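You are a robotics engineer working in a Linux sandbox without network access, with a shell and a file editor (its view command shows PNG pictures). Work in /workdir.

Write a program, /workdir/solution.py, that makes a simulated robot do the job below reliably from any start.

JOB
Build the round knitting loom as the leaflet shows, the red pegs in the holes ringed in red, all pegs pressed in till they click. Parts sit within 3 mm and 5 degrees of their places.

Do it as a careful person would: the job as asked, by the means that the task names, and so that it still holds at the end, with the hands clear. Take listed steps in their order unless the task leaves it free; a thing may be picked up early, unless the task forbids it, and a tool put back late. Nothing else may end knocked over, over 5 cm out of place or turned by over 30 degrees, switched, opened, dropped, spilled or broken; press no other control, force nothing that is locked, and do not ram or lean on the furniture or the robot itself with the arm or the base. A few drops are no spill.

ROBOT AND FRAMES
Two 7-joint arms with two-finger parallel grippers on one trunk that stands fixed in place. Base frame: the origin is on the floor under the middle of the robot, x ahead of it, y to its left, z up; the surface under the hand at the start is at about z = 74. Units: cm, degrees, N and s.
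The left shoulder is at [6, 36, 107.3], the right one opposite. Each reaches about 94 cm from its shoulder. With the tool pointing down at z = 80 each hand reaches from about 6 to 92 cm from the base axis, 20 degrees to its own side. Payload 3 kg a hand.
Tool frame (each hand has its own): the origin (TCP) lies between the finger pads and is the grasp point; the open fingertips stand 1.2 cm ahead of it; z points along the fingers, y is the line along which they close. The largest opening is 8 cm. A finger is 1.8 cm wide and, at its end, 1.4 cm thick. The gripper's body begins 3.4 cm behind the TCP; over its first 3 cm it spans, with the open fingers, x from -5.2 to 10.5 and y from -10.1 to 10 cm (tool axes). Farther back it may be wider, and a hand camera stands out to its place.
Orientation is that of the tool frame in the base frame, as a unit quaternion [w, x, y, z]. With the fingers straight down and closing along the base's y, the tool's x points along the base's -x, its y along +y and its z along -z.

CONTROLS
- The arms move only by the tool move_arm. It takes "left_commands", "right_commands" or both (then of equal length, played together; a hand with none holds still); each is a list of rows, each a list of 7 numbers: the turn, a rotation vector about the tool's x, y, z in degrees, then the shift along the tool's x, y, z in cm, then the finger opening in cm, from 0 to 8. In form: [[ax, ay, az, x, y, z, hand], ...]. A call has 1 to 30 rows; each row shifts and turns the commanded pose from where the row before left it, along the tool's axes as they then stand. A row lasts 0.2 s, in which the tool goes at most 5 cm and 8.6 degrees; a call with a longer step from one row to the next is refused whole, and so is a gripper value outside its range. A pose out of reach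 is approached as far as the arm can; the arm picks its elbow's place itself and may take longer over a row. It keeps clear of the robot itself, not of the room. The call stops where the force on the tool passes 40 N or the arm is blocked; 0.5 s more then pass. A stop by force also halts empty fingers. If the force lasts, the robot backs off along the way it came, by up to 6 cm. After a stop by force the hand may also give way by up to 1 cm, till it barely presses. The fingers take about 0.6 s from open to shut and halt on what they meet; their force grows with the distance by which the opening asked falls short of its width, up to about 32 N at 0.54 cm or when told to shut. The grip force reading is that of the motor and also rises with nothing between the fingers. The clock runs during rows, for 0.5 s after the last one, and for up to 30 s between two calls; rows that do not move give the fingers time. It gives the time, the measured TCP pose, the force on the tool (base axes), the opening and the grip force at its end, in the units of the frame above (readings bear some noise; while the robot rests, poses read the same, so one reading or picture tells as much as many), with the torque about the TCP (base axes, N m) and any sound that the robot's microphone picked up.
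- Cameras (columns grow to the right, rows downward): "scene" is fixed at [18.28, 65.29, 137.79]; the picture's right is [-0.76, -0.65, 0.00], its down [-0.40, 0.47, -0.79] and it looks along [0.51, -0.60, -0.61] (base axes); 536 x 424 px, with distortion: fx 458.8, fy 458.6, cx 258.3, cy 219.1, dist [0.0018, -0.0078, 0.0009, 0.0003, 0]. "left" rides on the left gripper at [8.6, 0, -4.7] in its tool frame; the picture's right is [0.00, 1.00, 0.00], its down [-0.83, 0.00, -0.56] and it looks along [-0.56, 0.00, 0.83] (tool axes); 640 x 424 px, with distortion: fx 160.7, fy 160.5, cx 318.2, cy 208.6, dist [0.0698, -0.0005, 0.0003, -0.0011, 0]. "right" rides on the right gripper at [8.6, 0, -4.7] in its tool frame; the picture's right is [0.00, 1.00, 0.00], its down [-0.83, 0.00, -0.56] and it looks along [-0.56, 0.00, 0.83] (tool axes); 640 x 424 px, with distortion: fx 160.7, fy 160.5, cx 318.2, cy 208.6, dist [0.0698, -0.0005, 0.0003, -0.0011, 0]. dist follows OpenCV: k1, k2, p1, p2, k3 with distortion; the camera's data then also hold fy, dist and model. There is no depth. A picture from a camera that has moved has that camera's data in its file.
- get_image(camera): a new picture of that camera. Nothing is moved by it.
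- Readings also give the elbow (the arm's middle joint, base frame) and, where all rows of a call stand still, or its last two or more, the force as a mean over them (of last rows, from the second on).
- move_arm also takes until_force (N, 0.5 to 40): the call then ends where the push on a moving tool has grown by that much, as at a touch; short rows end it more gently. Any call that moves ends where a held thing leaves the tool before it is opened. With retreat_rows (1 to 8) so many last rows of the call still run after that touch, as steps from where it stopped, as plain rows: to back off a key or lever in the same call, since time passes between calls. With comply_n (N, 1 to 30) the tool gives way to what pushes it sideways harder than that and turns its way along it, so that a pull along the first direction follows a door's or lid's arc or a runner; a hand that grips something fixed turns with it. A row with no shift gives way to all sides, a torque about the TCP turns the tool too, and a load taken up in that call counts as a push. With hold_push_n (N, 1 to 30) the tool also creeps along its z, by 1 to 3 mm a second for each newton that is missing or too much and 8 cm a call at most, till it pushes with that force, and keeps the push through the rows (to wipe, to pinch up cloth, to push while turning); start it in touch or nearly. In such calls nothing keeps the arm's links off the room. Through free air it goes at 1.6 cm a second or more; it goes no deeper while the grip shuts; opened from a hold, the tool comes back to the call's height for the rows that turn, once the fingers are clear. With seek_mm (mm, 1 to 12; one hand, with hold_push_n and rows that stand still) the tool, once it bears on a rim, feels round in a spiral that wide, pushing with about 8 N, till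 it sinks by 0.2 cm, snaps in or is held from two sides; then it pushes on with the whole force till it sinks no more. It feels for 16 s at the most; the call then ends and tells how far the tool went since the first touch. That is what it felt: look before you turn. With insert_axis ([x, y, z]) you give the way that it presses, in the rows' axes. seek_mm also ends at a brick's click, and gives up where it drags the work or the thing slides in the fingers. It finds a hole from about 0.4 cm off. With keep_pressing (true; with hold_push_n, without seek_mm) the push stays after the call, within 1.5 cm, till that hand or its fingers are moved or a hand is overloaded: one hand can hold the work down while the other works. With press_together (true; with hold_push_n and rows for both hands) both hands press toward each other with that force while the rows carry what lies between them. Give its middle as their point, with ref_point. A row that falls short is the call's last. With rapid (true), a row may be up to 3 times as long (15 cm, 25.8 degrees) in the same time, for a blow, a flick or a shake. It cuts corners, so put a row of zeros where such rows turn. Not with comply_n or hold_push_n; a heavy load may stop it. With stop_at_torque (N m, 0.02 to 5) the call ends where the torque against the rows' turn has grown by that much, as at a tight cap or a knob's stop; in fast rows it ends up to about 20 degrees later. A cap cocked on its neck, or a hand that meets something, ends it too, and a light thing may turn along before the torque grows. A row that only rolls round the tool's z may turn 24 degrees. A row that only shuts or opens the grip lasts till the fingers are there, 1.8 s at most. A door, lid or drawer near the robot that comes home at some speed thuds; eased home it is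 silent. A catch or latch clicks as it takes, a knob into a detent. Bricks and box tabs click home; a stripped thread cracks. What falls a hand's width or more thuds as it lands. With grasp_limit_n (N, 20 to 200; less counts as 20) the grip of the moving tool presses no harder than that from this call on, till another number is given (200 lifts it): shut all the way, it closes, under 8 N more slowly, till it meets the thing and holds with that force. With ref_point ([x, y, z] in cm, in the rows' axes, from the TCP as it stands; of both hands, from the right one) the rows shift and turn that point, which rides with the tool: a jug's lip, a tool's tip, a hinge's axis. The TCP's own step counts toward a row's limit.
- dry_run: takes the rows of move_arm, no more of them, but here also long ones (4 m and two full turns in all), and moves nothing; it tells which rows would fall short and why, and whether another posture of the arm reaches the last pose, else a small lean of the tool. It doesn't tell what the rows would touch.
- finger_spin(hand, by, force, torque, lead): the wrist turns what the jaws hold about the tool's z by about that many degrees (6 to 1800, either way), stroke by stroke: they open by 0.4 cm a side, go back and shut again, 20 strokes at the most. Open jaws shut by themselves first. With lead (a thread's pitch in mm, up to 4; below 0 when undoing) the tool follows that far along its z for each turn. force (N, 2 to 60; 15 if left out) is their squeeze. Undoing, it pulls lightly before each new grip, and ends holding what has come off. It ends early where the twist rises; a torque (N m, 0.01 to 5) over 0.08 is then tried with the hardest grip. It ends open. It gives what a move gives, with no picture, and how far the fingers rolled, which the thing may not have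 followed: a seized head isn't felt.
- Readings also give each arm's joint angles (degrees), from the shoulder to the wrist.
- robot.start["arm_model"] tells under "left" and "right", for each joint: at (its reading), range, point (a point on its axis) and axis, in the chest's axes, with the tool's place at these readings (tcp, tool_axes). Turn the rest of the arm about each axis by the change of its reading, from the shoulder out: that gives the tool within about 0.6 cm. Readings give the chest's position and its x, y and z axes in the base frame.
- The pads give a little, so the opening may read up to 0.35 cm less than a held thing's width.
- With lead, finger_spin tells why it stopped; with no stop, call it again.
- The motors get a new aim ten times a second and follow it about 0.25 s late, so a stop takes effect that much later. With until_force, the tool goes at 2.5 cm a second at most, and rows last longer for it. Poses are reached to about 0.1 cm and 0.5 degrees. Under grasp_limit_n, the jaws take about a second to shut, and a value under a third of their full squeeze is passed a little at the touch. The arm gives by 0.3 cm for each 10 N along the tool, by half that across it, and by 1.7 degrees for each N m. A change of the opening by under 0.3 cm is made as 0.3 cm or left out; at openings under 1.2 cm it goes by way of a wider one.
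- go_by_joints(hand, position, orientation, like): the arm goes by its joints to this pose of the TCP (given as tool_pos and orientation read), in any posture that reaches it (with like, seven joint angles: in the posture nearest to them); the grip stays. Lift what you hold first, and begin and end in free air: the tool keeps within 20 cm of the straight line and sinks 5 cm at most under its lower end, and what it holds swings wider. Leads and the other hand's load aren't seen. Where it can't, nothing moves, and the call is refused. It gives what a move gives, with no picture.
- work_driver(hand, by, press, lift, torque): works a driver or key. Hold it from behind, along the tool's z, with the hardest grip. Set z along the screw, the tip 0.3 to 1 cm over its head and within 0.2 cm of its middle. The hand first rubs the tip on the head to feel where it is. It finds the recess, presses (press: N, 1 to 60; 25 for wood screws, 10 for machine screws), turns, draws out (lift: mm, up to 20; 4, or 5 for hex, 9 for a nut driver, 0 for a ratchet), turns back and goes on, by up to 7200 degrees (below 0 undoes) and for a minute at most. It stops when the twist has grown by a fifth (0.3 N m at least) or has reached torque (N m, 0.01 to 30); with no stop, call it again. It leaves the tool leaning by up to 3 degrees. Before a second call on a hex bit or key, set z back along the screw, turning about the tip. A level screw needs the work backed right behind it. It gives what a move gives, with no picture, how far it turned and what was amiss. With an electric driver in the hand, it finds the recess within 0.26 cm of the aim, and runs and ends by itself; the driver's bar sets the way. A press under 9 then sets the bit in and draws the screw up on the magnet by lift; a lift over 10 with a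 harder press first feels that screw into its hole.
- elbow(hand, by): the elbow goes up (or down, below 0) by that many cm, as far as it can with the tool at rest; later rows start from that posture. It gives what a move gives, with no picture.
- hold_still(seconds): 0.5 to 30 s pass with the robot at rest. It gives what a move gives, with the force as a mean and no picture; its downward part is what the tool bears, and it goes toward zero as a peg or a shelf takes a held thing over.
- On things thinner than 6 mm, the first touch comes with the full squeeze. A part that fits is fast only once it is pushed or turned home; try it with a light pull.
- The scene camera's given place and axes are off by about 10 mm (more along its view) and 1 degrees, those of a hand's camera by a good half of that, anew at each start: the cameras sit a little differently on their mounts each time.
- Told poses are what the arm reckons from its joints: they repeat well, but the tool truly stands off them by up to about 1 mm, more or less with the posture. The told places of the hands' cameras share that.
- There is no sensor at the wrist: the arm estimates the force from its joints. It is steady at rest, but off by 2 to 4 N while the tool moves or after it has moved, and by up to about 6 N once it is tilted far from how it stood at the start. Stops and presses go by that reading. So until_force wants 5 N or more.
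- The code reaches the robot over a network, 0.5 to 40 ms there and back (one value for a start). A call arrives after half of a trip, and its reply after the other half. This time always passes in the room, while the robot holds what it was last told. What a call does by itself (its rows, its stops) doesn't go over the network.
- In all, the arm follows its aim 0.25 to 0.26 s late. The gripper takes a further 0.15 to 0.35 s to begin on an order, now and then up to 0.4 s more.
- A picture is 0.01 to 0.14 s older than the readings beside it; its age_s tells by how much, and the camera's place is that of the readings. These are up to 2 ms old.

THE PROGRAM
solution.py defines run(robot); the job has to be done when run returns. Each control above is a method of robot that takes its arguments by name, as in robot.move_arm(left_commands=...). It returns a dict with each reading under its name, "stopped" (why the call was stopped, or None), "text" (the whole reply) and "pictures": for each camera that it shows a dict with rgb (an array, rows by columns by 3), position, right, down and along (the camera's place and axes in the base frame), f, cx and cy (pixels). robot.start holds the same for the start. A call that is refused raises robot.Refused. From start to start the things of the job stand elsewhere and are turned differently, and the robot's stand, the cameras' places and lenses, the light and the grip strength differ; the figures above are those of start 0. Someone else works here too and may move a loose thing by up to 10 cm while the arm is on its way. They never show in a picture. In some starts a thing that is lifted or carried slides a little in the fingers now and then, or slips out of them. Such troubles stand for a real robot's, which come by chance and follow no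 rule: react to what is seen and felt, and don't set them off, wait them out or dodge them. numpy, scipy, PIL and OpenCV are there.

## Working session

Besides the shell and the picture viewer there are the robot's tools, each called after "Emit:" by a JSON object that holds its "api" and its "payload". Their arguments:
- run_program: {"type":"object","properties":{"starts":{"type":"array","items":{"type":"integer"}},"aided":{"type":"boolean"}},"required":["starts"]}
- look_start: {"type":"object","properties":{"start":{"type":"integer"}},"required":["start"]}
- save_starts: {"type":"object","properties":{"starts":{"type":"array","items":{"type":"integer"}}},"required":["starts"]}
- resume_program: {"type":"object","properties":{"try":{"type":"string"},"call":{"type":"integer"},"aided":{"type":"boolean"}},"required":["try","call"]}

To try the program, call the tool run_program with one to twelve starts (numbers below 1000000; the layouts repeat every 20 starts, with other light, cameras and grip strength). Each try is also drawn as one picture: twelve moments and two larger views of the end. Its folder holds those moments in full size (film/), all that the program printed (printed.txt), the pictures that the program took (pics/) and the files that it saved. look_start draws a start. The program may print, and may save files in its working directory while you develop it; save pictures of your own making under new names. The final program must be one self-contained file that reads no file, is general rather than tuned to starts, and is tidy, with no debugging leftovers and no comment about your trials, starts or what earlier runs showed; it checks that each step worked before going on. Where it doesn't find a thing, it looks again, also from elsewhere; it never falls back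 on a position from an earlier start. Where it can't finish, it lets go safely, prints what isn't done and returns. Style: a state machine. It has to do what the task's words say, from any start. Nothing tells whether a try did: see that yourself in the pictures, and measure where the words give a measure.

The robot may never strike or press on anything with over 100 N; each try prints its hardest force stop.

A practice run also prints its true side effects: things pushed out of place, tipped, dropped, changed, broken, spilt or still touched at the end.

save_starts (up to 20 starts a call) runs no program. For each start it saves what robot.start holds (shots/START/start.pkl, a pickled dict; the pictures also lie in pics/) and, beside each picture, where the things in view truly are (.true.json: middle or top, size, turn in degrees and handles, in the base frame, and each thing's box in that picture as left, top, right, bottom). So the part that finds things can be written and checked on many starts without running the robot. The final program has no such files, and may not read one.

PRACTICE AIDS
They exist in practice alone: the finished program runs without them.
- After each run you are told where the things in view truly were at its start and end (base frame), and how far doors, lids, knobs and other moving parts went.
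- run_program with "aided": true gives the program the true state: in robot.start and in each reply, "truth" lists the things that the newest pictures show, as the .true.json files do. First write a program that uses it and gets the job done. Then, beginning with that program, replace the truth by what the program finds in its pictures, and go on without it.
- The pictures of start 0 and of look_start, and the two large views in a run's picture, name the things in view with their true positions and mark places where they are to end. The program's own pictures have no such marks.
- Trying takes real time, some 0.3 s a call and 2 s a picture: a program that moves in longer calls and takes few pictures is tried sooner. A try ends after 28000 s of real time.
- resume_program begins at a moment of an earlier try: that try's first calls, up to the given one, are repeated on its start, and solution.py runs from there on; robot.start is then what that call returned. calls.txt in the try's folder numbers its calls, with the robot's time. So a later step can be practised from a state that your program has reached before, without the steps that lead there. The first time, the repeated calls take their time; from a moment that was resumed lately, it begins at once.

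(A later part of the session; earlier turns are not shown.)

```bash
cd /workdir; cat src/d2_things.py src/d3_pegs.py
```

```text
RING_MARKS = [Mark(place, 0.43, hole_shade) for place in polar(HOLE_CIRCLE, HOLE_ANGLES, -0.07)]


def table_tone(view):
    """The table's colour: the commonest of the yellowish ones in front of the robot."""
    tone, seen = view.patch(frame((68, view.eye[1], TABLE_Z)), 40, 0.5)
    band = np.abs(square_grid(40, 0.5)[..., 0]) < 12
    tones = tone[seen & band]
    return np.median(tones[tones[:, 1] > np.percentile(tones[:, 1], 85) - 0.12], axis=0)


def find_ring(view, near, reach):
    """Roughly where the bare base ring is, by its dark wood, or None."""
    layers = [(RING_Z, walnut, np.vstack([circle(r, 60) for r in (6.6, 7.4, 9.5, 10.2)]), 1.0),
              (RING_Z, walnut, np.vstack([circle(4.4, 40), circle(12.6, 80)]), -1.0)]
    score, x, y, _ = search(view, layers, near, reach, [0.0], 0.25)
    print('   ring', round(score, 2), x, y)  #D
    return np.array([x, y, RING_Z]) if score > 0.25 else None


def hole_evidence(tone, cell):
    return cv2.dilate(disc_match(hole_shade(tone), 0.42, cell), np.ones((3, 3), np.uint8))


def sight_ring(view, near, yaw):
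    """The ring's holes in a picture from a camera whose mount is not known yet."""
    centre = find_ring(view, near, 4.0)
    if centre is None:
        return None
    matches = []
    for rise in np.arange(-2.0, 2.1, 0.5):
        lifted = centre + (view.eye - centre) * rise / (view.eye[2] - RING_Z)
        layers = [(lifted[2], hole_evidence, polar(HOLE_CIRCLE, HOLE_ANGLES), 1.0)]
        matches.append((*search(view, layers, lifted, 1.3, yaw + np.arange(-11.25, 11.25, 1.5), 0.1), lifted[2]))
    _, x, y, yaw, z = max(matches)
    pose, agreeing = fit(view, level(x, y, z, yaw), RING_MARKS, (1, 1, 1, 1.5, 1.5, 3), (0.6, 0.4))
    print('   sight', np.round(max(matches), 2), agreeing)  #D
    return pose if agreeing >= 8 else None


def calibrate(views, poses):
    """How a camera sits on its mount and where the ring is, or None if the views disagree."""
    sightings = [spot_all(view, pose, RING_MARKS, 0.3) for view, pose in zip(views, poses)]
    start = level(*poses[0][:2, 3], RING_Z, bearing(poses[0][:, 0]))

    def ring_of(guess):
        return nudged(start, (guess[6], guess[7], 0, 0, 0, guess[8]))

    def misses(guess):
        for view in views:
            view.remount(guess[:6])
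        return np.vstack([view.project(carry(ring_of(guess), places)) - pixels
                          for view, (places, pixels) in zip(views, sightings)])

    guess = least_squares(lambda guess: np.r_[misses(guess).ravel() / 0.3, guess[:6] / 0.7], np.zeros(9),
                          loss="soft_l1", f_scale=2.0).x
    print('   calib', np.round(guess[:6], 2), np.round(np.percentile(norm(misses(guess)), [50, 80, 100]), 2))  #D
    return (guess[:6], ring_of(guess)) if np.percentile(norm(misses(guess)), 80) < 0.8 else None


def grain_strength(view, ring):
    """How strongly the wood of the bare ring is streaked along the pose's x axis."""
    tone, seen = view.patch(ring, RING_RADII[1], 0.1)
    grid = square_grid(RING_RADII[1], 0.1)
    plain = np.float32(seen & (np.abs(np.abs(norm(grid) - HOLE_CIRCLE) - 1.35) < 0.65))
    shade = (tone[..., 2] + tone[..., 0] / 2) * plain
    fine, coarse = (cv2.GaussianBlur(shade, (0, 0), sigma) / (cv2.GaussianBlur(plain, (0, 0), sigma) + 1e-6)
                    for sigma in (0.8, 5.0))
    streaks = np.clip(fine - coarse, -0.1, 0.1) * plain
    return (sum(np.sum(streaks * np.roll(streaks, step, 1)) for step in range(5, 14))
            / sum(np.sum(streaks ** 2 * np.roll(plain, step, 1)) + 1e-6 for step in range(5, 14)))


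def along_grain(views, ring):
    """The ring's pose with x along its grain: the rims belong on its x and y axes."""
    poses = [ring @ level(0, 0, 0, 22.5 * k) for k in range(8)]
    print('   grain', np.round([np.mean([grain_strength(view, pose) for view in views]) for pose in poses], 2))  #D
    return max(poses, key=lambda pose: sum(grain_strength(view, pose) for view in views))


def find_table_edge(view, before):
    """The x of the table's front edge: the farthest line before the kit along which the colour steps."""
    xs, ys = np.arange(before - 28, before, 0.25), view.eye[1] + np.arange(-45, 45, 1.0)
    tone, seen = view.sample(np.dstack([*np.meshgrid(xs, ys), np.full((len(ys), len(xs)), TABLE_Z)]))
    tone = cv2.blur(tone, (3, 3)) * (2.0, 2.0, 1.0)
    step = np.percentile(norm(tone[:, 6:] - tone[:, :-6]) * seen[:, 6:] * seen[:, :-6], 35, axis=0)
    last = np.flatnonzero(step >= min(0.2, 0.7 * step.max()))[-1]
    first = max(last - 7, 0)
    print('   edge', np.round(step.max(), 2), np.round(step[first:last + 1].max(), 2), np.round(step[last + 3:].max(initial=0), 2))  #D
    return xs[3 + first + step[first:last + 1].argmax()]


def find_slab(view, half, height, near, reach):
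    """The pose of a slate-coloured rectangle, or None."""
    layers = [(height, slate, rectangle(half[0] - 0.8, half[1] - 0.8), 1.0),
              (height, slate, rectangle(half[0] + 0.8, half[1] + 0.8), -0.5),
              (height, slate, rectangle(half[0] + 3.0, half[1] + 3.0), -0.5)]
    score, x, y, yaw = search(view, layers, near, reach, np.arange(-44, 45, 2.0), 0.4)
    print('   slab', round(score, 2))  #D
    return level(x, y, height, yaw) if score > 0.3 else None


def find_leaflet(view):
    """The middle of the leaflet's lower edge, with x pointing behind it, or None."""
    def line(x, first, last):
        return np.linspace((x, first, 0), (x, last, 0), 60)

    width = LEAFLET_HALF_WIDTH
    ends = np.vstack([line(1.0, width + 1, width + 3), line(1.0, -width - 3, -width - 1)])
    layers = [(TABLE_Z, whiteness, np.vstack([line(x, 0.5 - width, width - 0.5) for x in (0.8, 1.6)]), 1.0),
              (TABLE_Z, whiteness, np.vstack([line(x, -width, width) for x in (-0.8, -1.6)]), -0.8),
              (TABLE_Z, whiteness, ends, -0.2)]
    score, x, y, yaw = search(view, layers, np.array([96.0, 5.0]), 20, np.arange(-24, 25, 1.5), 0.4)
    print('   leaflet', round(score, 2))  #D
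    return level(x, y, TABLE_Z, yaw) if score > 0.3 else None


RIM_MARKS = [Mark(polar(HOLE_CIRCLE, angle, -0.05) - (HOLE_CIRCLE, 0, 0), radius, hole_shade) for angle, radius in
             [(-33.75, 0.41), (-22.5, 0.33), (-11.25, 0.41), (11.25, 0.41), (22.5, 0.33), (33.75, 0.41)]]


def find_rims(view, near, reach):
    """The poses of the rims that show near a place, each told by its red ring and its row of holes."""
    cell, plane = 0.1, frame((*near[:2], MAT_Z + 1.2))
    tone, seen = view.patch(plane, reach + 11, cell)
    holes = np.pad(hole_evidence(tone, cell) * seen, 1)
    red = cv2.morphologyEx(np.uint8(seen & (cv2.blur(tone[..., 0], (3, 3)) > 0.27)), cv2.MORPH_CLOSE, np.ones((7, 7)))
    _, _, boxes, middles = cv2.connectedComponentsWithStats(red)
    grid = np.array(list(itertools.product(np.arange(0, 360, 1.5), np.arange(-28, 29, 7.0), (-20.0, 0.0, 20.0))))
    axes = Rotation.from_euler("ZXY", grid, degrees=True).as_matrix()
    offsets = np.einsum("nij,kj->nki", axes, [mark.place - RIM_MARKS[0].place for mark in RIM_MARKS[1:]])
    rims = []
    for (_, _, width, depth, area), middle in zip(boxes[1:], middles[1:]):
        middle = carry(plane, (*(cell * (middle - len(red) // 2)), 0.0))
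        if not (100 < area < 600 and max(width, depth) < 34 and norm(middle - near) < reach + 5):
            continue
        guesses = []
        for height in np.arange(TABLE_Z + 1.6, MAT_Z + 4.0, 0.6):
            origin = middle + (view.eye - middle) * (height - middle[2]) / (view.eye[2] - middle[2])
            rays = origin + offsets - view.eye
            flat = view.eye[:2] + rays[..., :2] * (middle[2] - view.eye[2]) / rays[..., 2:]
            cells = np.clip(np.round((flat - near[:2]) / cell).astype(int) + len(holes) // 2, 0, len(holes) - 1)
            score = holes[cells[..., 1], cells[..., 0]].mean(1) - 0.003 * norm(grid[:, 1:])
            lowest = height + np.minimum(offsets[..., 2].min(1), 0)
            score[np.abs(lowest - TABLE_Z - 2.6) > 1.1] = -1
            guesses.append((score.max(), frame(origin, axes[score.argmax()]) @ frame(-RIM_MARKS[0].place)))
        score, guess = max(guesses, key=lambda entry: entry[0])
        rim, agreeing = fit(view, guess, RIM_MARKS, (0.5, 0.5, 0.5, 5, 5, 3), (0.45, 0.3))
        print('   rim', area, np.round(middle[:2], 1), round(score, 2), agreeing)  #D
        if score > 0.4 and agreeing >= 5:
            rims.append(rim)
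    return rims


def peg_outline():
    """Points on a peg's outline and their outward directions, for an eye along +x and above it.

    A peg's frame has its origin on top of the head, and its z points from the tip to the head.
    """
    rows = [(0.0, 0.53, angle, 1.0) for angle in (150, 170, 190, 210)]
    rows += [(6.5, 0.27, angle, -1.0) for angle in (-50, -30, -10, 10, 30, 50)]
    for sign in (-1, 1):
        rows += [(0.15, 0.63, sign * 100, 0.7), (0.28, 0.72, sign * 100, 0.7), (0.42, 0.8, sign * 85, 0.0),
                 (0.58, 0.73, sign * 75, -0.4), (4.1, 0.65, sign * 50, -1.0), (4.1, 0.65, sign * 62, -1.0)]
        rows += [(depth, 0.65, sign * 87, 0.0) for depth in (3.8, 4.0)]
        rows += [(depth, 0.4, sign * 88, 0.0) for depth in (5.0, 5.4, 5.8, 6.2)]
    depth, radius, angle, rise = np.array(rows).T
    outward = polar(1.0, angle, rise)
    return polar(radius, angle, -depth), outward / norm(outward)[:, None]


def fit_peg(view, start, leeway):
    """Moves a peg's pose until its outline meets the picture; gives the pose and the outline's contrast.

    The peg may shift along the pose's x, y and z and turn about its y, 2 cm below the head.
    """
    points, outward = peg_outline()
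    facing = turn((0, 0, bearing(carry(inverse(start), view.eye))))
    points, outward = points @ facing.T + (0, 0, 2), outward @ facing.T
    pivot = start @ frame((0, 0, -2))
    leeway, best = np.array(leeway, float), np.zeros(4)
    for span, count, width in ((1.0, 15, 0.16), (0.3, 11, 0.11), (0.1, 9, 0.09)):
        steps = np.linspace(-span, span, count)
        trials = best + leeway * np.array(list(itertools.product(steps, steps[::2], steps, steps)))
        axes = Rotation.from_euler("y", trials[:, 3:], degrees=True).as_matrix()
        inner, outer = (view.sample(carry(pivot, (points + sign * width * outward) @ axes.transpose(0, 2, 1)
                                          + trials[:, None, :3]))[0] for sign in (-1, 1))
        contrast = np.tanh(norm((inner - outer) * (2.5, 2.5, 1.0)) / 0.6).mean(1)
        score = contrast - 0.012 * np.log1p((trials / (0.2, 0.1, 0.1, 2.0)) ** 2).sum(1)
        best = trials[score.argmax()]
    return nudged(pivot, (*best[:3], 0, best[3], 0)) @ frame((0, 0, 2)), contrast[score.argmax()]
```

```bash
cd /workdir; cat src/e_arm.py src/f_bench.py
```

```text
# ---------------------------------------------------------------- arms

def spare_reach(side, pose):
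    """How much farther the arm could stretch at this tool pose."""
    flange = pose[:3, 3] - WRIST_ALONG * pose[:3, 2] - SHOULDER[side]
    along = flange @ pose[:3, 2]
    aside = math.sqrt(max(flange @ flange - along ** 2, 0.0))
    return ARM_LENGTH - math.hypot(along, aside - WRIST_ASIDE)


def twist_of(side, pose, near=None):
    """The tool's yaw against the arm's heading, unwrapped into the wrist's range."""
    if near is None:
        near = sum(TWIST_RANGE[side]) / 2
    heading = bearing(pose[:3, 3] - WRIST_ALONG * pose[:3, 2] - SHOULDER[side])
    return near + wrap(tilt_and_yaw(pose)[1] - heading - near)


def spare_twist(side, pose):
    low, high = TWIST_RANGE[side]
    twist = twist_of(side, pose)
    return min(twist - low, high - twist)


def hand_points(opening):
    """Points on the hand's surface in the tool frame, with a little room around the body."""
    parts = [sheet((-5.2, 3.5), (-10.3, 10.3), 1.0, -3.0), sheet((3.5, 10.7), (-2.2, 2.2), 1.0, -3.0)]
    parts += [rectangle(4.4, 10.3, 1.5) + (-0.8, 0, z) for z in (-5.0, -7.5, -10.0)]
    parts += [rectangle(3.6, 2.2, 1.5) + (7.1, 0, z) for z in (-5.0, -7.0)]
    parts += [circle(6.0, 16, z) for z in (-13.0, -17.0, -21.0, -26.0)]
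    for z, thickness in ((1.2, 1.4), (0.0, 1.6), (-1.2, 1.9), (-2.1, 2.3)):
        finger = sheet((-0.9, 0.9), (opening / 2, opening / 2 + thickness), 0.6, z)
        parts += [finger, finger * (1, -1, 1)]
    return np.vstack(parts)


class Arm:
    """One arm with its gripper and camera; keeps track of the commanded pose."""

    def __init__(self, robot, side):
        self.robot, self.side = robot, side
        self.mount = np.zeros(6)
        self.calibrated = False
        self.read(robot.start)
        self.table_tone = table_tone(View(robot.start["pictures"][side], self.pose[:3, 3], self.gap, self.mount))
        self.rest = frame((38.0, 1.42 * SHOULDER[side][1], 102.0), tool_axes(0.55 * SHOULDER[side][1]))
        self.aim = self.pose
        self.opening = min(self.gap, 8.0)

    def read(self, reply):
        w, x, y, z = reply[f"{self.side}_orientation"]
        self.pose = frame(reply[f"{self.side}_tool_pos"], Rotation.from_quat([x, y, z, w]).as_matrix())
        self.gap = reply[f"{self.side}_finger_gap"]
        self.force = np.array(reply[f"{self.side}_ft_force"], float)
        self.stopped = reply.get("stopped")
        self.heard = str(reply.get("heard") or "")

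    def look(self):
        picture = self.robot.get_image(camera=self.side)["pictures"][self.side]
        return View(picture, self.pose[:3, 3], self.gap, self.mount, self.table_tone)

    def reaches(self, pose, spare=0.8):
        return spare_reach(self.side, pose) > spare and spare_twist(self.side, pose) > 8

    def holds(self, gaps):
        return self.opening == 0 and gaps[0] < self.gap < gaps[1]

    def send(self, rows, **options):
        """Plays rows; tells whether they ran to their end."""
        for first in range(0, len(rows), 30):
            part = [[*map(float, row), float(self.opening)] for row in rows[first:first + 30]]
            self.read(self.robot.move_arm(**{f"{self.side}_commands": part}, **options))
            if self.stopped:
                print('   stopped', self.side, self.stopped[11:75], np.round(self.pose[:3, 3], 2), self.force, self.gap, self.heard)  #D
                self.aim = self.pose
                return False
        return True

    def path(self, start, end, pace):
        """Poses along a straight line, with the wrist turning the way that its range allows."""
        (tilt0, yaw0), (tilt1, yaw1) = tilt_and_yaw(start), tilt_and_yaw(end)
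        twist = twist_of(self.side, end) - twist_of(self.side, start)
        spin = twist + wrap(yaw1 - yaw0 - twist)
        shift = end[:3, 3] - start[:3, 3]
        count = max(1, math.ceil(norm(shift) / pace), math.ceil(math.hypot(spin, norm(tilt1 - tilt0)) / 7.5))
        return [frame(start[:3, 3] + s * shift, turn(tilt0 + s * (tilt1 - tilt0)) @ tool_axes(yaw0 + s * spin))
                for s in np.arange(1, count + 1) / count]

    def rows_through(self, poses, pace):
        rows, at = [], self.aim
        for pose in poses:
            for following in self.path(at, pose, pace):
                step = inverse(at) @ following
                rows.append([*turn_vector(step), *step[:3, 3]])
                at = following
            rows.append([0.0] * 6)
        return rows

    def move(self, *poses, pace=4.0, opening=None, **options):
        """Moves through the poses; tells whether the tool got to the last one."""
        if opening is not None:
            self.opening = opening
        if not self.send(self.rows_through(poses, pace), **options):
            return False
        miss = inverse(poses[-1]) @ self.pose
        arrived = norm(miss[:3, 3]) < 0.3 and norm(turn_vector(miss)) < 1.2
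        share = 0.25 if arrived else 1.0 if norm(self.force) < 5 else 0.0
        self.aim = nudged(poses[-1], share * np.r_[miss[:3, 3], turn_vector(miss)])
        return arrived

    def grip(self, opening):
        self.opening = opening
        self.send([[0.0] * 6])
        return self.gap



    def release(self, opening):
        """Takes the load off the arm, then opens the fingers."""
        if norm(self.force) > 5:
            self.move(self.pose)
        self.grip(opening)


# ---------------------------------------------------------------- what is known of the table

RIM_TOP = sector(RIM_RADII, RIM_HALF_ANGLE, 0.3) - (HOLE_CIRCLE, 0, 0)
RIM_BODY = np.vstack([RIM_TOP[::2], RIM_TOP[::2] - RIM_HEIGHT * UP])
PEG_HEAD = np.vstack([circle(0.75, 16), circle(0.35, 6)])
PEG_BODY = np.vstack([circle(0.65 if depth < 4.2 else 0.4, 6, -depth) for depth in np.linspace(0, PEG_LENGTH, 20)])
HOLDER_PLACES = np.array([(HOLDER_PITCH * x, HOLDER_PITCH * y, HOLDER_PEG_TOP - HOLDER_Z)
                          for x in (-1.5, -0.5, 0.5, 1.5) for y in (-1.5, -0.5, 0.5, 1.5)])
LOOM_PLACES = polar(HOLE_CIRCLE, HOLE_ANGLES, SEATED_PEG_TOP - RING_Z)
RIM_SEATS = [level(*polar(HOLE_CIRCLE, 90 * quarter, RIM_HEIGHT), 90 * quarter) for quarter in range(4)]


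def colour_for(hole):
    """Each rim has the red ring round its first hole."""
    return "white" if hole % 4 else "red"


def head_mark(top, colour):
    return Mark(top - 0.35 * UP, 0.8, red_shade if colour == "red" else white_shade)


class Relief:
    """The height of the highest thing at each place on the table."""

    CELL, CORNER, SHAPE = 0.2, np.array([20.0, -80.0]), (550, 850)

    def __init__(self, points):
        self.heights = np.full(self.SHAPE, TABLE_Z, np.float32)
        np.maximum.at(self.heights, self.cells(points), points[:, 2])
        self.heights = cv2.dilate(self.heights, np.ones((3, 3), np.uint8))

    def cells(self, points):
        cells = np.clip(np.round((points[..., :2] - self.CORNER) / self.CELL), 0, np.array(self.SHAPE) - 1)
        return cells[..., 0].astype(int), cells[..., 1].astype(int)

    def clearance(self, pose, points):
        points = carry(pose, points)
        return np.min(points[:, 2] - self.heights[self.cells(points)])

    def in_sight(self, eye, point):
        ray = (eye - point) / norm(eye - point)
        return self.clearance(np.eye(4), point + np.outer(np.arange(1.5, norm(eye - point), 0.4), ray)) > 0

    def room(self, points, height):
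        """How far the points are from anything that rises above a height."""
        free = np.uint8(self.heights < height)
        return self.CELL * cv2.distanceTransform(free, cv2.DIST_L2, 5)[self.cells(points)]


class Bench:
    """Where the things on the table are, and how far the loom is built."""

    def __init__(self):
        self.edge = None
        self.leaflet = self.mat = self.holder = self.loom = None
        self.loose_rims = []
        self.stock = dict.fromkeys(range(16))
        self.rims, self.pegs, self.clicked = set(), set(), set()

    def relief(self, loom=True, but_rim=None, but_peg=None):
        clouds = [carry(rim, RIM_TOP) for rim in self.loose_rims if rim is not but_rim]
        if self.leaflet is not None:
            ramp_up = sheet((-1.0, 26.0), (-LEAFLET_HALF_WIDTH - 1, LEAFLET_HALF_WIDTH + 1), 0.35)
            ramp_up[:, 2] = np.minimum((ramp_up[:, 0] + 1) / math.tan(math.radians(LEAFLET_LEAN)), 30.0)
            clouds.append(carry(self.leaflet, ramp_up))
        for slab, half in ((self.mat, MAT_HALF), (self.holder, HOLDER_HALF)):
            if slab is not None:
                clouds.append(carry(slab, sheet((-half[0], half[0]), (-half[1], half[1]), 0.35)))
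        if self.holder is not None:
            clouds += [carry(self.holder, HOLDER_PLACES[place] + PEG_HEAD) for place in self.stock if place != but_peg]
        if loom and self.loom is not None:
            clouds.append(carry(self.loom, sector(RING_RADII, 180, 0.35)))
            clouds.append(carry(self.loom, polar(HOLE_CIRCLE, 22.5 + 45 * np.arange(8), 1.2)))
            clouds += [carry(self.loom @ RIM_SEATS[quarter], RIM_TOP) for quarter in self.rims]
            clouds += [carry(self.loom, LOOM_PLACES[hole] + PEG_HEAD) for hole in self.pegs]
        return Relief(np.vstack(clouds + [np.zeros((1, 3))]))

    def loom_marks(self):
        marks = [RING_MARKS[hole] for hole in range(16) if hole // 4 not in self.rims]
        for quarter in self.rims:
            for mark, hole in zip(RIM_MARKS, (0, None, 1, 2, None, 3)):
                if hole is None or 4 * quarter + hole not in self.pegs:
                    marks.append(mark._replace(place=carry(RIM_SEATS[quarter], mark.place)))
        return marks + [head_mark(LOOM_PLACES[hole], colour_for(hole)) for hole in self.pegs]

    def holder_marks(self):
        return [head_mark(top, self.stock[place]) if place in self.stock else Mark(top * (1, 1, 0), 0.43, hole_shade)
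                for place, top in enumerate(HOLDER_PLACES)]

    def follow(self, view, pose, marks):
        """The pose of a level thing that is about where it was, or None if the picture disagrees."""
        relief = self.relief()
        places = carry(pose, [mark.place for mark in marks])
        steep = norm((view.eye - places)[:, :2]) < 2.2 * (view.eye - places)[:, 2]
        seen = view.sample(places[None])[1][0]
        marks = [mark for mark, place, good in zip(marks, places, steep & seen)
                 if good and relief.in_sight(view.eye, place)]
        pose, agreeing = fit(view, pose, marks, (0.3, 0.3, 0.05, 0, 0, 2.0), (0.6, 0.3))
        print('   follow', agreeing, '/', len(marks), np.round(pose[:3, 3], 2), round(bearing(pose[:, 0]), 1))  #D
        return pose if agreeing >= max(4, 0.55 * len(marks)) else None

    def follow_loom(self, view, guess=None):
        pose = self.follow(view, self.loom if guess is None else guess, self.loom_marks())
        if pose is not None:
            self.loom = level(*pose[:2, 3], RING_Z, bearing(pose[:, 0]))
        return pose is not None

    def follow_holder(self, view):
        pose = self.follow(view, self.holder, self.holder_marks())
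        if pose is not None:
            self.holder = level(*pose[:2, 3], HOLDER_Z, bearing(pose[:, 0]))
        return pose is not None

    def find_loom(self, view, near, reach):
        """Finds the loom anew, as far as it is built."""
        marks = self.loom_marks()
        layers = mark_layers(marks, RING_Z)
        if self.rims:
            reds = [carry(RIM_SEATS[quarter], RIM_MARKS[0].place + circle(0.85, 8)) for quarter in self.rims]
            layers.append((RING_Z + RIM_HEIGHT, redness, np.vstack(reds), 0.2))
        turns = np.arange(-180, 180, 1.5) if self.rims else np.arange(-11.25, 11.25, 1.5)
        if len(self.rims) == 4 and len(self.pegs) in (0, 4, 16):
            turns = np.arange(-45, 45, 1.5)
        score, x, y, yaw = search(view, layers, near, reach, bearing(self.loom[:, 0]) + turns, 0.14)
        print('   find loom', round(score, 2), x, y, yaw)  #D
        before, self.loom = self.loom, level(x, y, RING_Z, yaw)
        if not self.follow_loom(view):
            self.loom = before
            return False
        if not self.rims:
            self.loom = along_grain([view], self.loom)
        return True

    def find_pegs(self, view, near, reach):
        """Finds the holder anew, and which of its places hold a peg of which colour."""
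        holder = find_holder(view, near, reach)
        if holder is None:
            return False
        self.holder, self.stock = holder, {}
        for place, top in enumerate(HOLDER_PLACES):
            colour = head_colour(view, self.holder, top)
            if colour:
                self.stock[place] = colour
        print('   pegs', ''.join(self.stock.get(place, '-')[0] for place in range(16)))  #D
        return self.follow_holder(view)

    def note_rims(self, view, near, reach):
        """Brings the list of loose rims up to date with a picture."""
        seats = [self.loom @ RIM_SEATS[quarter] for quarter in self.rims]
        relief = self.relief()
        found = [rim for rim in find_rims(view, near, reach)
                 if all(norm((rim - seat)[:3, 3]) > 1.0 for seat in seats) and relief.in_sight(view.eye, rim[:3, 3] + 6 * UP)]
        self.loose_rims = found + [rim for rim in self.loose_rims
                                   if all(norm((rim - other)[:3, 3]) > 3.5 for other in found)]
        return found


def find_holder(view, near, reach):
    """The pose of the peg holder, by its outline and then by its pegs and empty holes, or None."""
    slab = find_slab(view, HOLDER_HALF, HOLDER_Z, near, reach)
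    if slab is None:
        return None
    layers = [(HOLDER_PEG_TOP - 0.35, any_head_evidence, HOLDER_PLACES, 1.0), (HOLDER_Z, hole_evidence, HOLDER_PLACES, 1.0)]
    score, x, y, yaw = search(view, layers, slab[:3, 3], 2.0, bearing(slab[:, 0]) + np.arange(-8, 8.1), 0.1)
    print('   holder', round(score, 2))  #D
    return level(x, y, HOLDER_Z, yaw)


def head_colour(view, pose, top):
    """The colour of the peg whose head is at a place, or None if no head shows there."""
    tone, _ = view.sample(carry(pose, top + circle(0.3, 8))[None])
    colour = "red" if redness(tone).mean() > 0.5 else "white"
    bright = colour == "red" or whiteness(tone).mean() > 0.5
    return colour if bright and spot(view, pose, head_mark(top, colour), 0.35) is not None else None


def any_head_evidence(tone, cell):
    return np.maximum(disc_match(white_shade(tone), 0.8, cell), disc_match(red_shade(tone), 0.8, cell))


def mark_layers(marks, base):
    """Layers for a search, from the marks of a level thing."""
    groups = collections.defaultdict(list)
    for mark in marks:
        groups[round(mark.place[2], 1), hole_evidence if mark.shade is hole_shade else any_head_evidence].append(mark.place)
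    return [(base + z, evidence, np.array(places), len(places) / len(marks)) for (z, evidence), places in groups.items()]
```

```bash
cd /workdir; cat src/g_plan.py
```

```text
# ---------------------------------------------------------------- planning

Plan = collections.namedtuple("Plan", "source grip target")


def viewpoint(arm, relief, target, height, back, turned=0.0):
    """A pose that puts the camera above a target and behind it, as near as the arm can."""
    hand, heading = hand_points(arm.opening), bearing(target - SHOULDER[arm.side])
    options = itertools.product(range(0, 37, 2), (0, 20, -20, 40, -40), (0, 5, 10))
    for farther, swerve, higher in sorted(options, key=lambda option: option[0] + abs(option[1]) / 4 + option[2]):
        yaw = heading + turned + swerve
        axes = tool_axes(yaw, CAMERA_TILT - 8 - math.degrees(math.atan2(back + farther, height + higher)))
        pose = frame(target + polar(-back - farther, yaw, height + higher) - axes @ CAMERA_PLACE, axes)
        if arm.reaches(pose, 1.5) and relief.clearance(pose, hand) > 2.5:
            return pose
    return None


def route(arm, relief, goal, points):
    """Poses that lead the hand up, across and down to a goal, within reach and without touching anything."""
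    def raised(pose, z, back=0.0):
        return shifted(pose, (-back, 0, max(z - pose[2, 3], 0)))

    best = (-np.inf, None)
    for back, lift in sorted(itertools.product((0, 8, 16), range(0, 23, 2)), key=sum):
        z = min(arm.aim[2, 3], goal[2, 3]) + lift
        corners = [raised(arm.aim, z), raised(arm.aim, z, back), raised(goal, z, back), raised(goal, z)]
        room = min(min(relief.clearance(pose, points), spare_reach(arm.side, pose) + 0.3)
                   for start, end in zip(corners, corners[1:]) for pose in arm.path(start, end, 1.0))
        best = max(best, (room, corners + [goal]), key=lambda entry: entry[0])
        if room > 0.6:
            break
    if best[0] <= 0.6: print('   tight route', round(best[0], 2))  #D
    poses = [arm.aim] + best[1]
    return [pose for before, pose in zip(poses, poses[1:]) if not np.allclose(before, pose)] or [goal]


def loom_site(bench, phase):
    """The nearest place for the loom at which the arms can work on it, and how bad the present one is."""
    centre = bench.loom[:3, 3]
    sites = centre + square_grid(24, 0.5).reshape(-1, 3)
    relief = bench.relief(loom=False)
    stretch = {side: norm((sites - shoulder)[:, :2]) + HOLE_CIRCLE - FLAT_REACH for side, shoulder in SHOULDER.items()}
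    needs = {"rims": [stretch["left"], 20.3 - relief.room(sites, RING_Z + 4.0)],
             "pegs": [stretch["right"], 20.3 - relief.room(sites, SEATED_PEG_TOP + 0.8)]}
    trouble = sum(np.maximum(lack, 0) for lack in needs[phase])
    later = sum(np.maximum(lack, 0) for lack in needs["pegs"])
    fits = (relief.room(sites, TABLE_Z + 0.5) > RING_RADII[1] + 2.0) & (sites[:, 0] > bench.edge + RING_RADII[1] + 0.5)
    way = relief.room(centre + np.linspace(0, 1, 12)[:, None, None] * (sites - centre), TABLE_Z + 0.5)
    fits &= way.min(0) >= min(RING_RADII[1] + 0.5, way[0, 0] - 0.2)
    cost = 30 * trouble + 4 * later + norm(sites - centre) + 1e3 * ~fits
    best, here = cost.argmin(), len(sites) // 2
    gain = trouble[here] - trouble[best] if fits[best] else 0.0
    print('   site', phase, np.round(sites[best], 1), 'trouble', np.round([trouble[here], trouble[best], later[here], later[best]], 1), fits[best])  #D
    return sites[best] if gain > 0.5 else None


def plan_slide(arm, bench, site):
    """A grip across the ring's wall that is free and in reach all along the way to a site."""
    relief, hand, way = bench.relief(loom=not bench.pegs), hand_points(RING_OPENING), site - bench.loom[:3, 3]
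    around = bench.relief(loom=False)
    options = []
    for angle, flip, lean in itertools.product(range(0, 360, 15), (90, -90), (0, 12, -12)):
        pose = frame(bench.loom[:3, 3] + polar(np.mean(RING_RADII), angle, 0.15), tool_axes(angle + flip, lean))
        poses = [shifted(pose, share * way) for share in np.linspace(0, 1, 8)]
        if all(arm.reaches(pose) and around.clearance(pose, hand) > 0.2 for pose in poses):
            ahead = polar(1.0, angle) @ way / norm(way)
            options.append((abs(lean) / 10 - ahead + abs(twist_of(arm.side, pose)) / 200, pose))
    return min(options, key=lambda option: option[0])[1] if options else None


def rim_grips():
    """Ways to hold a rim across its wall, as tool poses in the rim's frame, the plainest first."""
    options = itertools.product((0, 10, -10, 20, -20, 28, -28), (90, -90), (0, 8, -8, 16, -16, 24, -24, 32),
                                (0, 7, -7), (0.0, 0.4))
    grips = []
    for along, flip, lean, roll, shallow in options:
        z = 0.3 + shallow - RIM_HEIGHT + 1.2 * math.cos(math.radians(lean)) + 0.9 * abs(math.sin(math.radians(lean)))
        place = polar(HOLE_CIRCLE - 0.03, along, z + abs(roll) * 0.04) - (HOLE_CIRCLE, 0, 0)
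        cost = abs(along) / 10 + abs(lean) / 8 + abs(roll) / 2 + 3 * shallow
        grips.append((cost, frame(place, tool_axes(along + flip, lean) @ turn((roll, 0, 0)))))
    return sorted(grips, key=lambda entry: entry[0])


def can_work(arm, relief, part, grip, hand):
    """Whether the hand gets to a grip on a part from above, and away again."""
    poses = [part @ frame(rise * UP) @ grip for rise in (0.0, 2.0, 5.0)]
    return all(arm.reaches(pose) for pose in poses) and all(relief.clearance(pose, hand) > 0.1 for pose in poses)


def plan_rim(arm, bench):
    """Which rim to take next, by which grip, and to which quarter; None as the quarter means laying it down first."""
    hand, relief = hand_points(RIM_OPENING), bench.relief()
    quarters = sorted(set(range(4)) - bench.rims, key=lambda quarter: -(bench.loom @ RIM_SEATS[quarter])[0, 3])
    best = (np.inf, None)
    for order, rim in enumerate(sorted(bench.loose_rims, key=lambda rim: norm(rim[:3, 3] - SHOULDER[arm.side]))):
        around = bench.relief(but_rim=rim)
        for cost, grip in rim_grips():
            cost += order / 2
            if cost >= best[0]:
                break
            if not can_work(arm, around, rim, grip, hand):
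                continue
            best = min(best, (cost + 20, Plan(rim, grip, None)), key=lambda entry: entry[0])
            for rank, quarter in enumerate(quarters):
                seat = bench.loom @ RIM_SEATS[quarter]
                if can_work(arm, relief, seat, grip, hand):
                    spin = abs(twist_of(arm.side, seat @ grip) - twist_of(arm.side, rim @ grip))
                    best = min(best, (cost + rank + spin / 300, Plan(rim, grip, quarter)), key=lambda entry: entry[0])
    print('   plan rim', round(best[0], 1))  #D
    return best[1]


def plan_rim_rest(arm, bench, grip):
    """A free, level place at which to lay a held rim down so that it can be gripped squarely."""
    relief, hand = bench.relief(), hand_points(RIM_OPENING)
    sites = carry(bench.mat, sheet((-10, 6), (-2, 2), 2.0, RIM_HEIGHT))
    for site, yaw in itertools.product(sites, (0, 180, 30, -30, 150, -150, 60, -60, 120, -120, 90, -90)):
        rim = level(*site, bearing(bench.mat[:, 0]) + yaw)
        footprint = np.vstack([RIM_TOP + (x, 0, -RIM_HEIGHT) for x in (-2.6, 0, 2.6)])
        if relief.clearance(rim, footprint) > -0.1 and can_work(arm, relief, rim, grip, hand):
            return rim
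    return None


def peg_grip(lean):
    """The tool pose in the frame of a peg that it holds by the body."""
    return frame((0, 0, -PEG_GRIP_DEPTH), tool_axes(0, lean))


def peg_yaws(arm, relief, top, grip, carrying):
    """The yaws at which the hand can work on an upright peg, each with a cost.

    A peg that is to be taken should be in sight; one that is carried should have no other behind its tip.
    """
    hand, wide = hand_points(PEG_OPENING), hand_points(PEG_OPENING + 1.0)
    costs = {}
    for yaw in range(0, 360, 10):
        peg = level(*top, yaw)
        if can_work(arm, relief, peg, grip, hand):
            raised = peg @ frame(PEG_HOVER * UP)
            eye = carry(raised @ grip, CAMERA_PLACE)
            if carrying:
                rays = carry(raised, [(0, y, -depth) for y in (-0.9, -0.4, 0.4, 0.9) for depth in (4.5, 5.5, 6.5, 7.3)]) - eye
                hidden = 3 * np.mean([not relief.in_sight(eye, eye + ray * (top[2] - 4.0 - eye[2]) / ray[2]) for ray in rays]) ** 0.5
            else:
                hidden = 2 * (not relief.in_sight(eye, top))
            costs[yaw] = hidden + (relief.clearance(peg @ grip, wide) < 0.1) + (spare_twist(arm.side, peg @ grip) < 25)
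    return costs


def plan_peg(arm, bench, hole):
    """Which peg of the holder to take for a hole, by which grip, and at which yaws."""
    top = carry(bench.loom, LOOM_PLACES[hole])
    places = sorted((place for place, colour in bench.stock.items() if colour == colour_for(hole)),
                    key=lambda place: norm(carry(bench.holder, HOLDER_PLACES[place]) - SHOULDER[arm.side]))
    relief = bench.relief()
    for lean in (0, 5, 9, 14, 20, 26):
        grip = peg_grip(lean)
        targets = peg_yaws(arm, relief, top, grip, True)
        for place in places if targets else ():
            head = carry(bench.holder, HOLDER_PLACES[place])
            sources = peg_yaws(arm, bench.relief(but_peg=place), head, grip, False)
            now = twist_of(arm.side, arm.pose)

            def cost(yaws):
                first, second = (twist_of(arm.side, level(*at, yaw) @ grip) for at, yaw in zip((head, top), yaws))
                return sources[yaws[0]] + targets[yaws[1]] + (abs(first - now) + abs(second - first)) / 200

            if sources:
                source, target = min(itertools.product(sources, targets), key=cost)
                print('   plan peg', hole, place, lean, source, target, round(cost((source, target)), 1))  #D
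                return Plan((place, source), grip, (hole, target))
    return None
```

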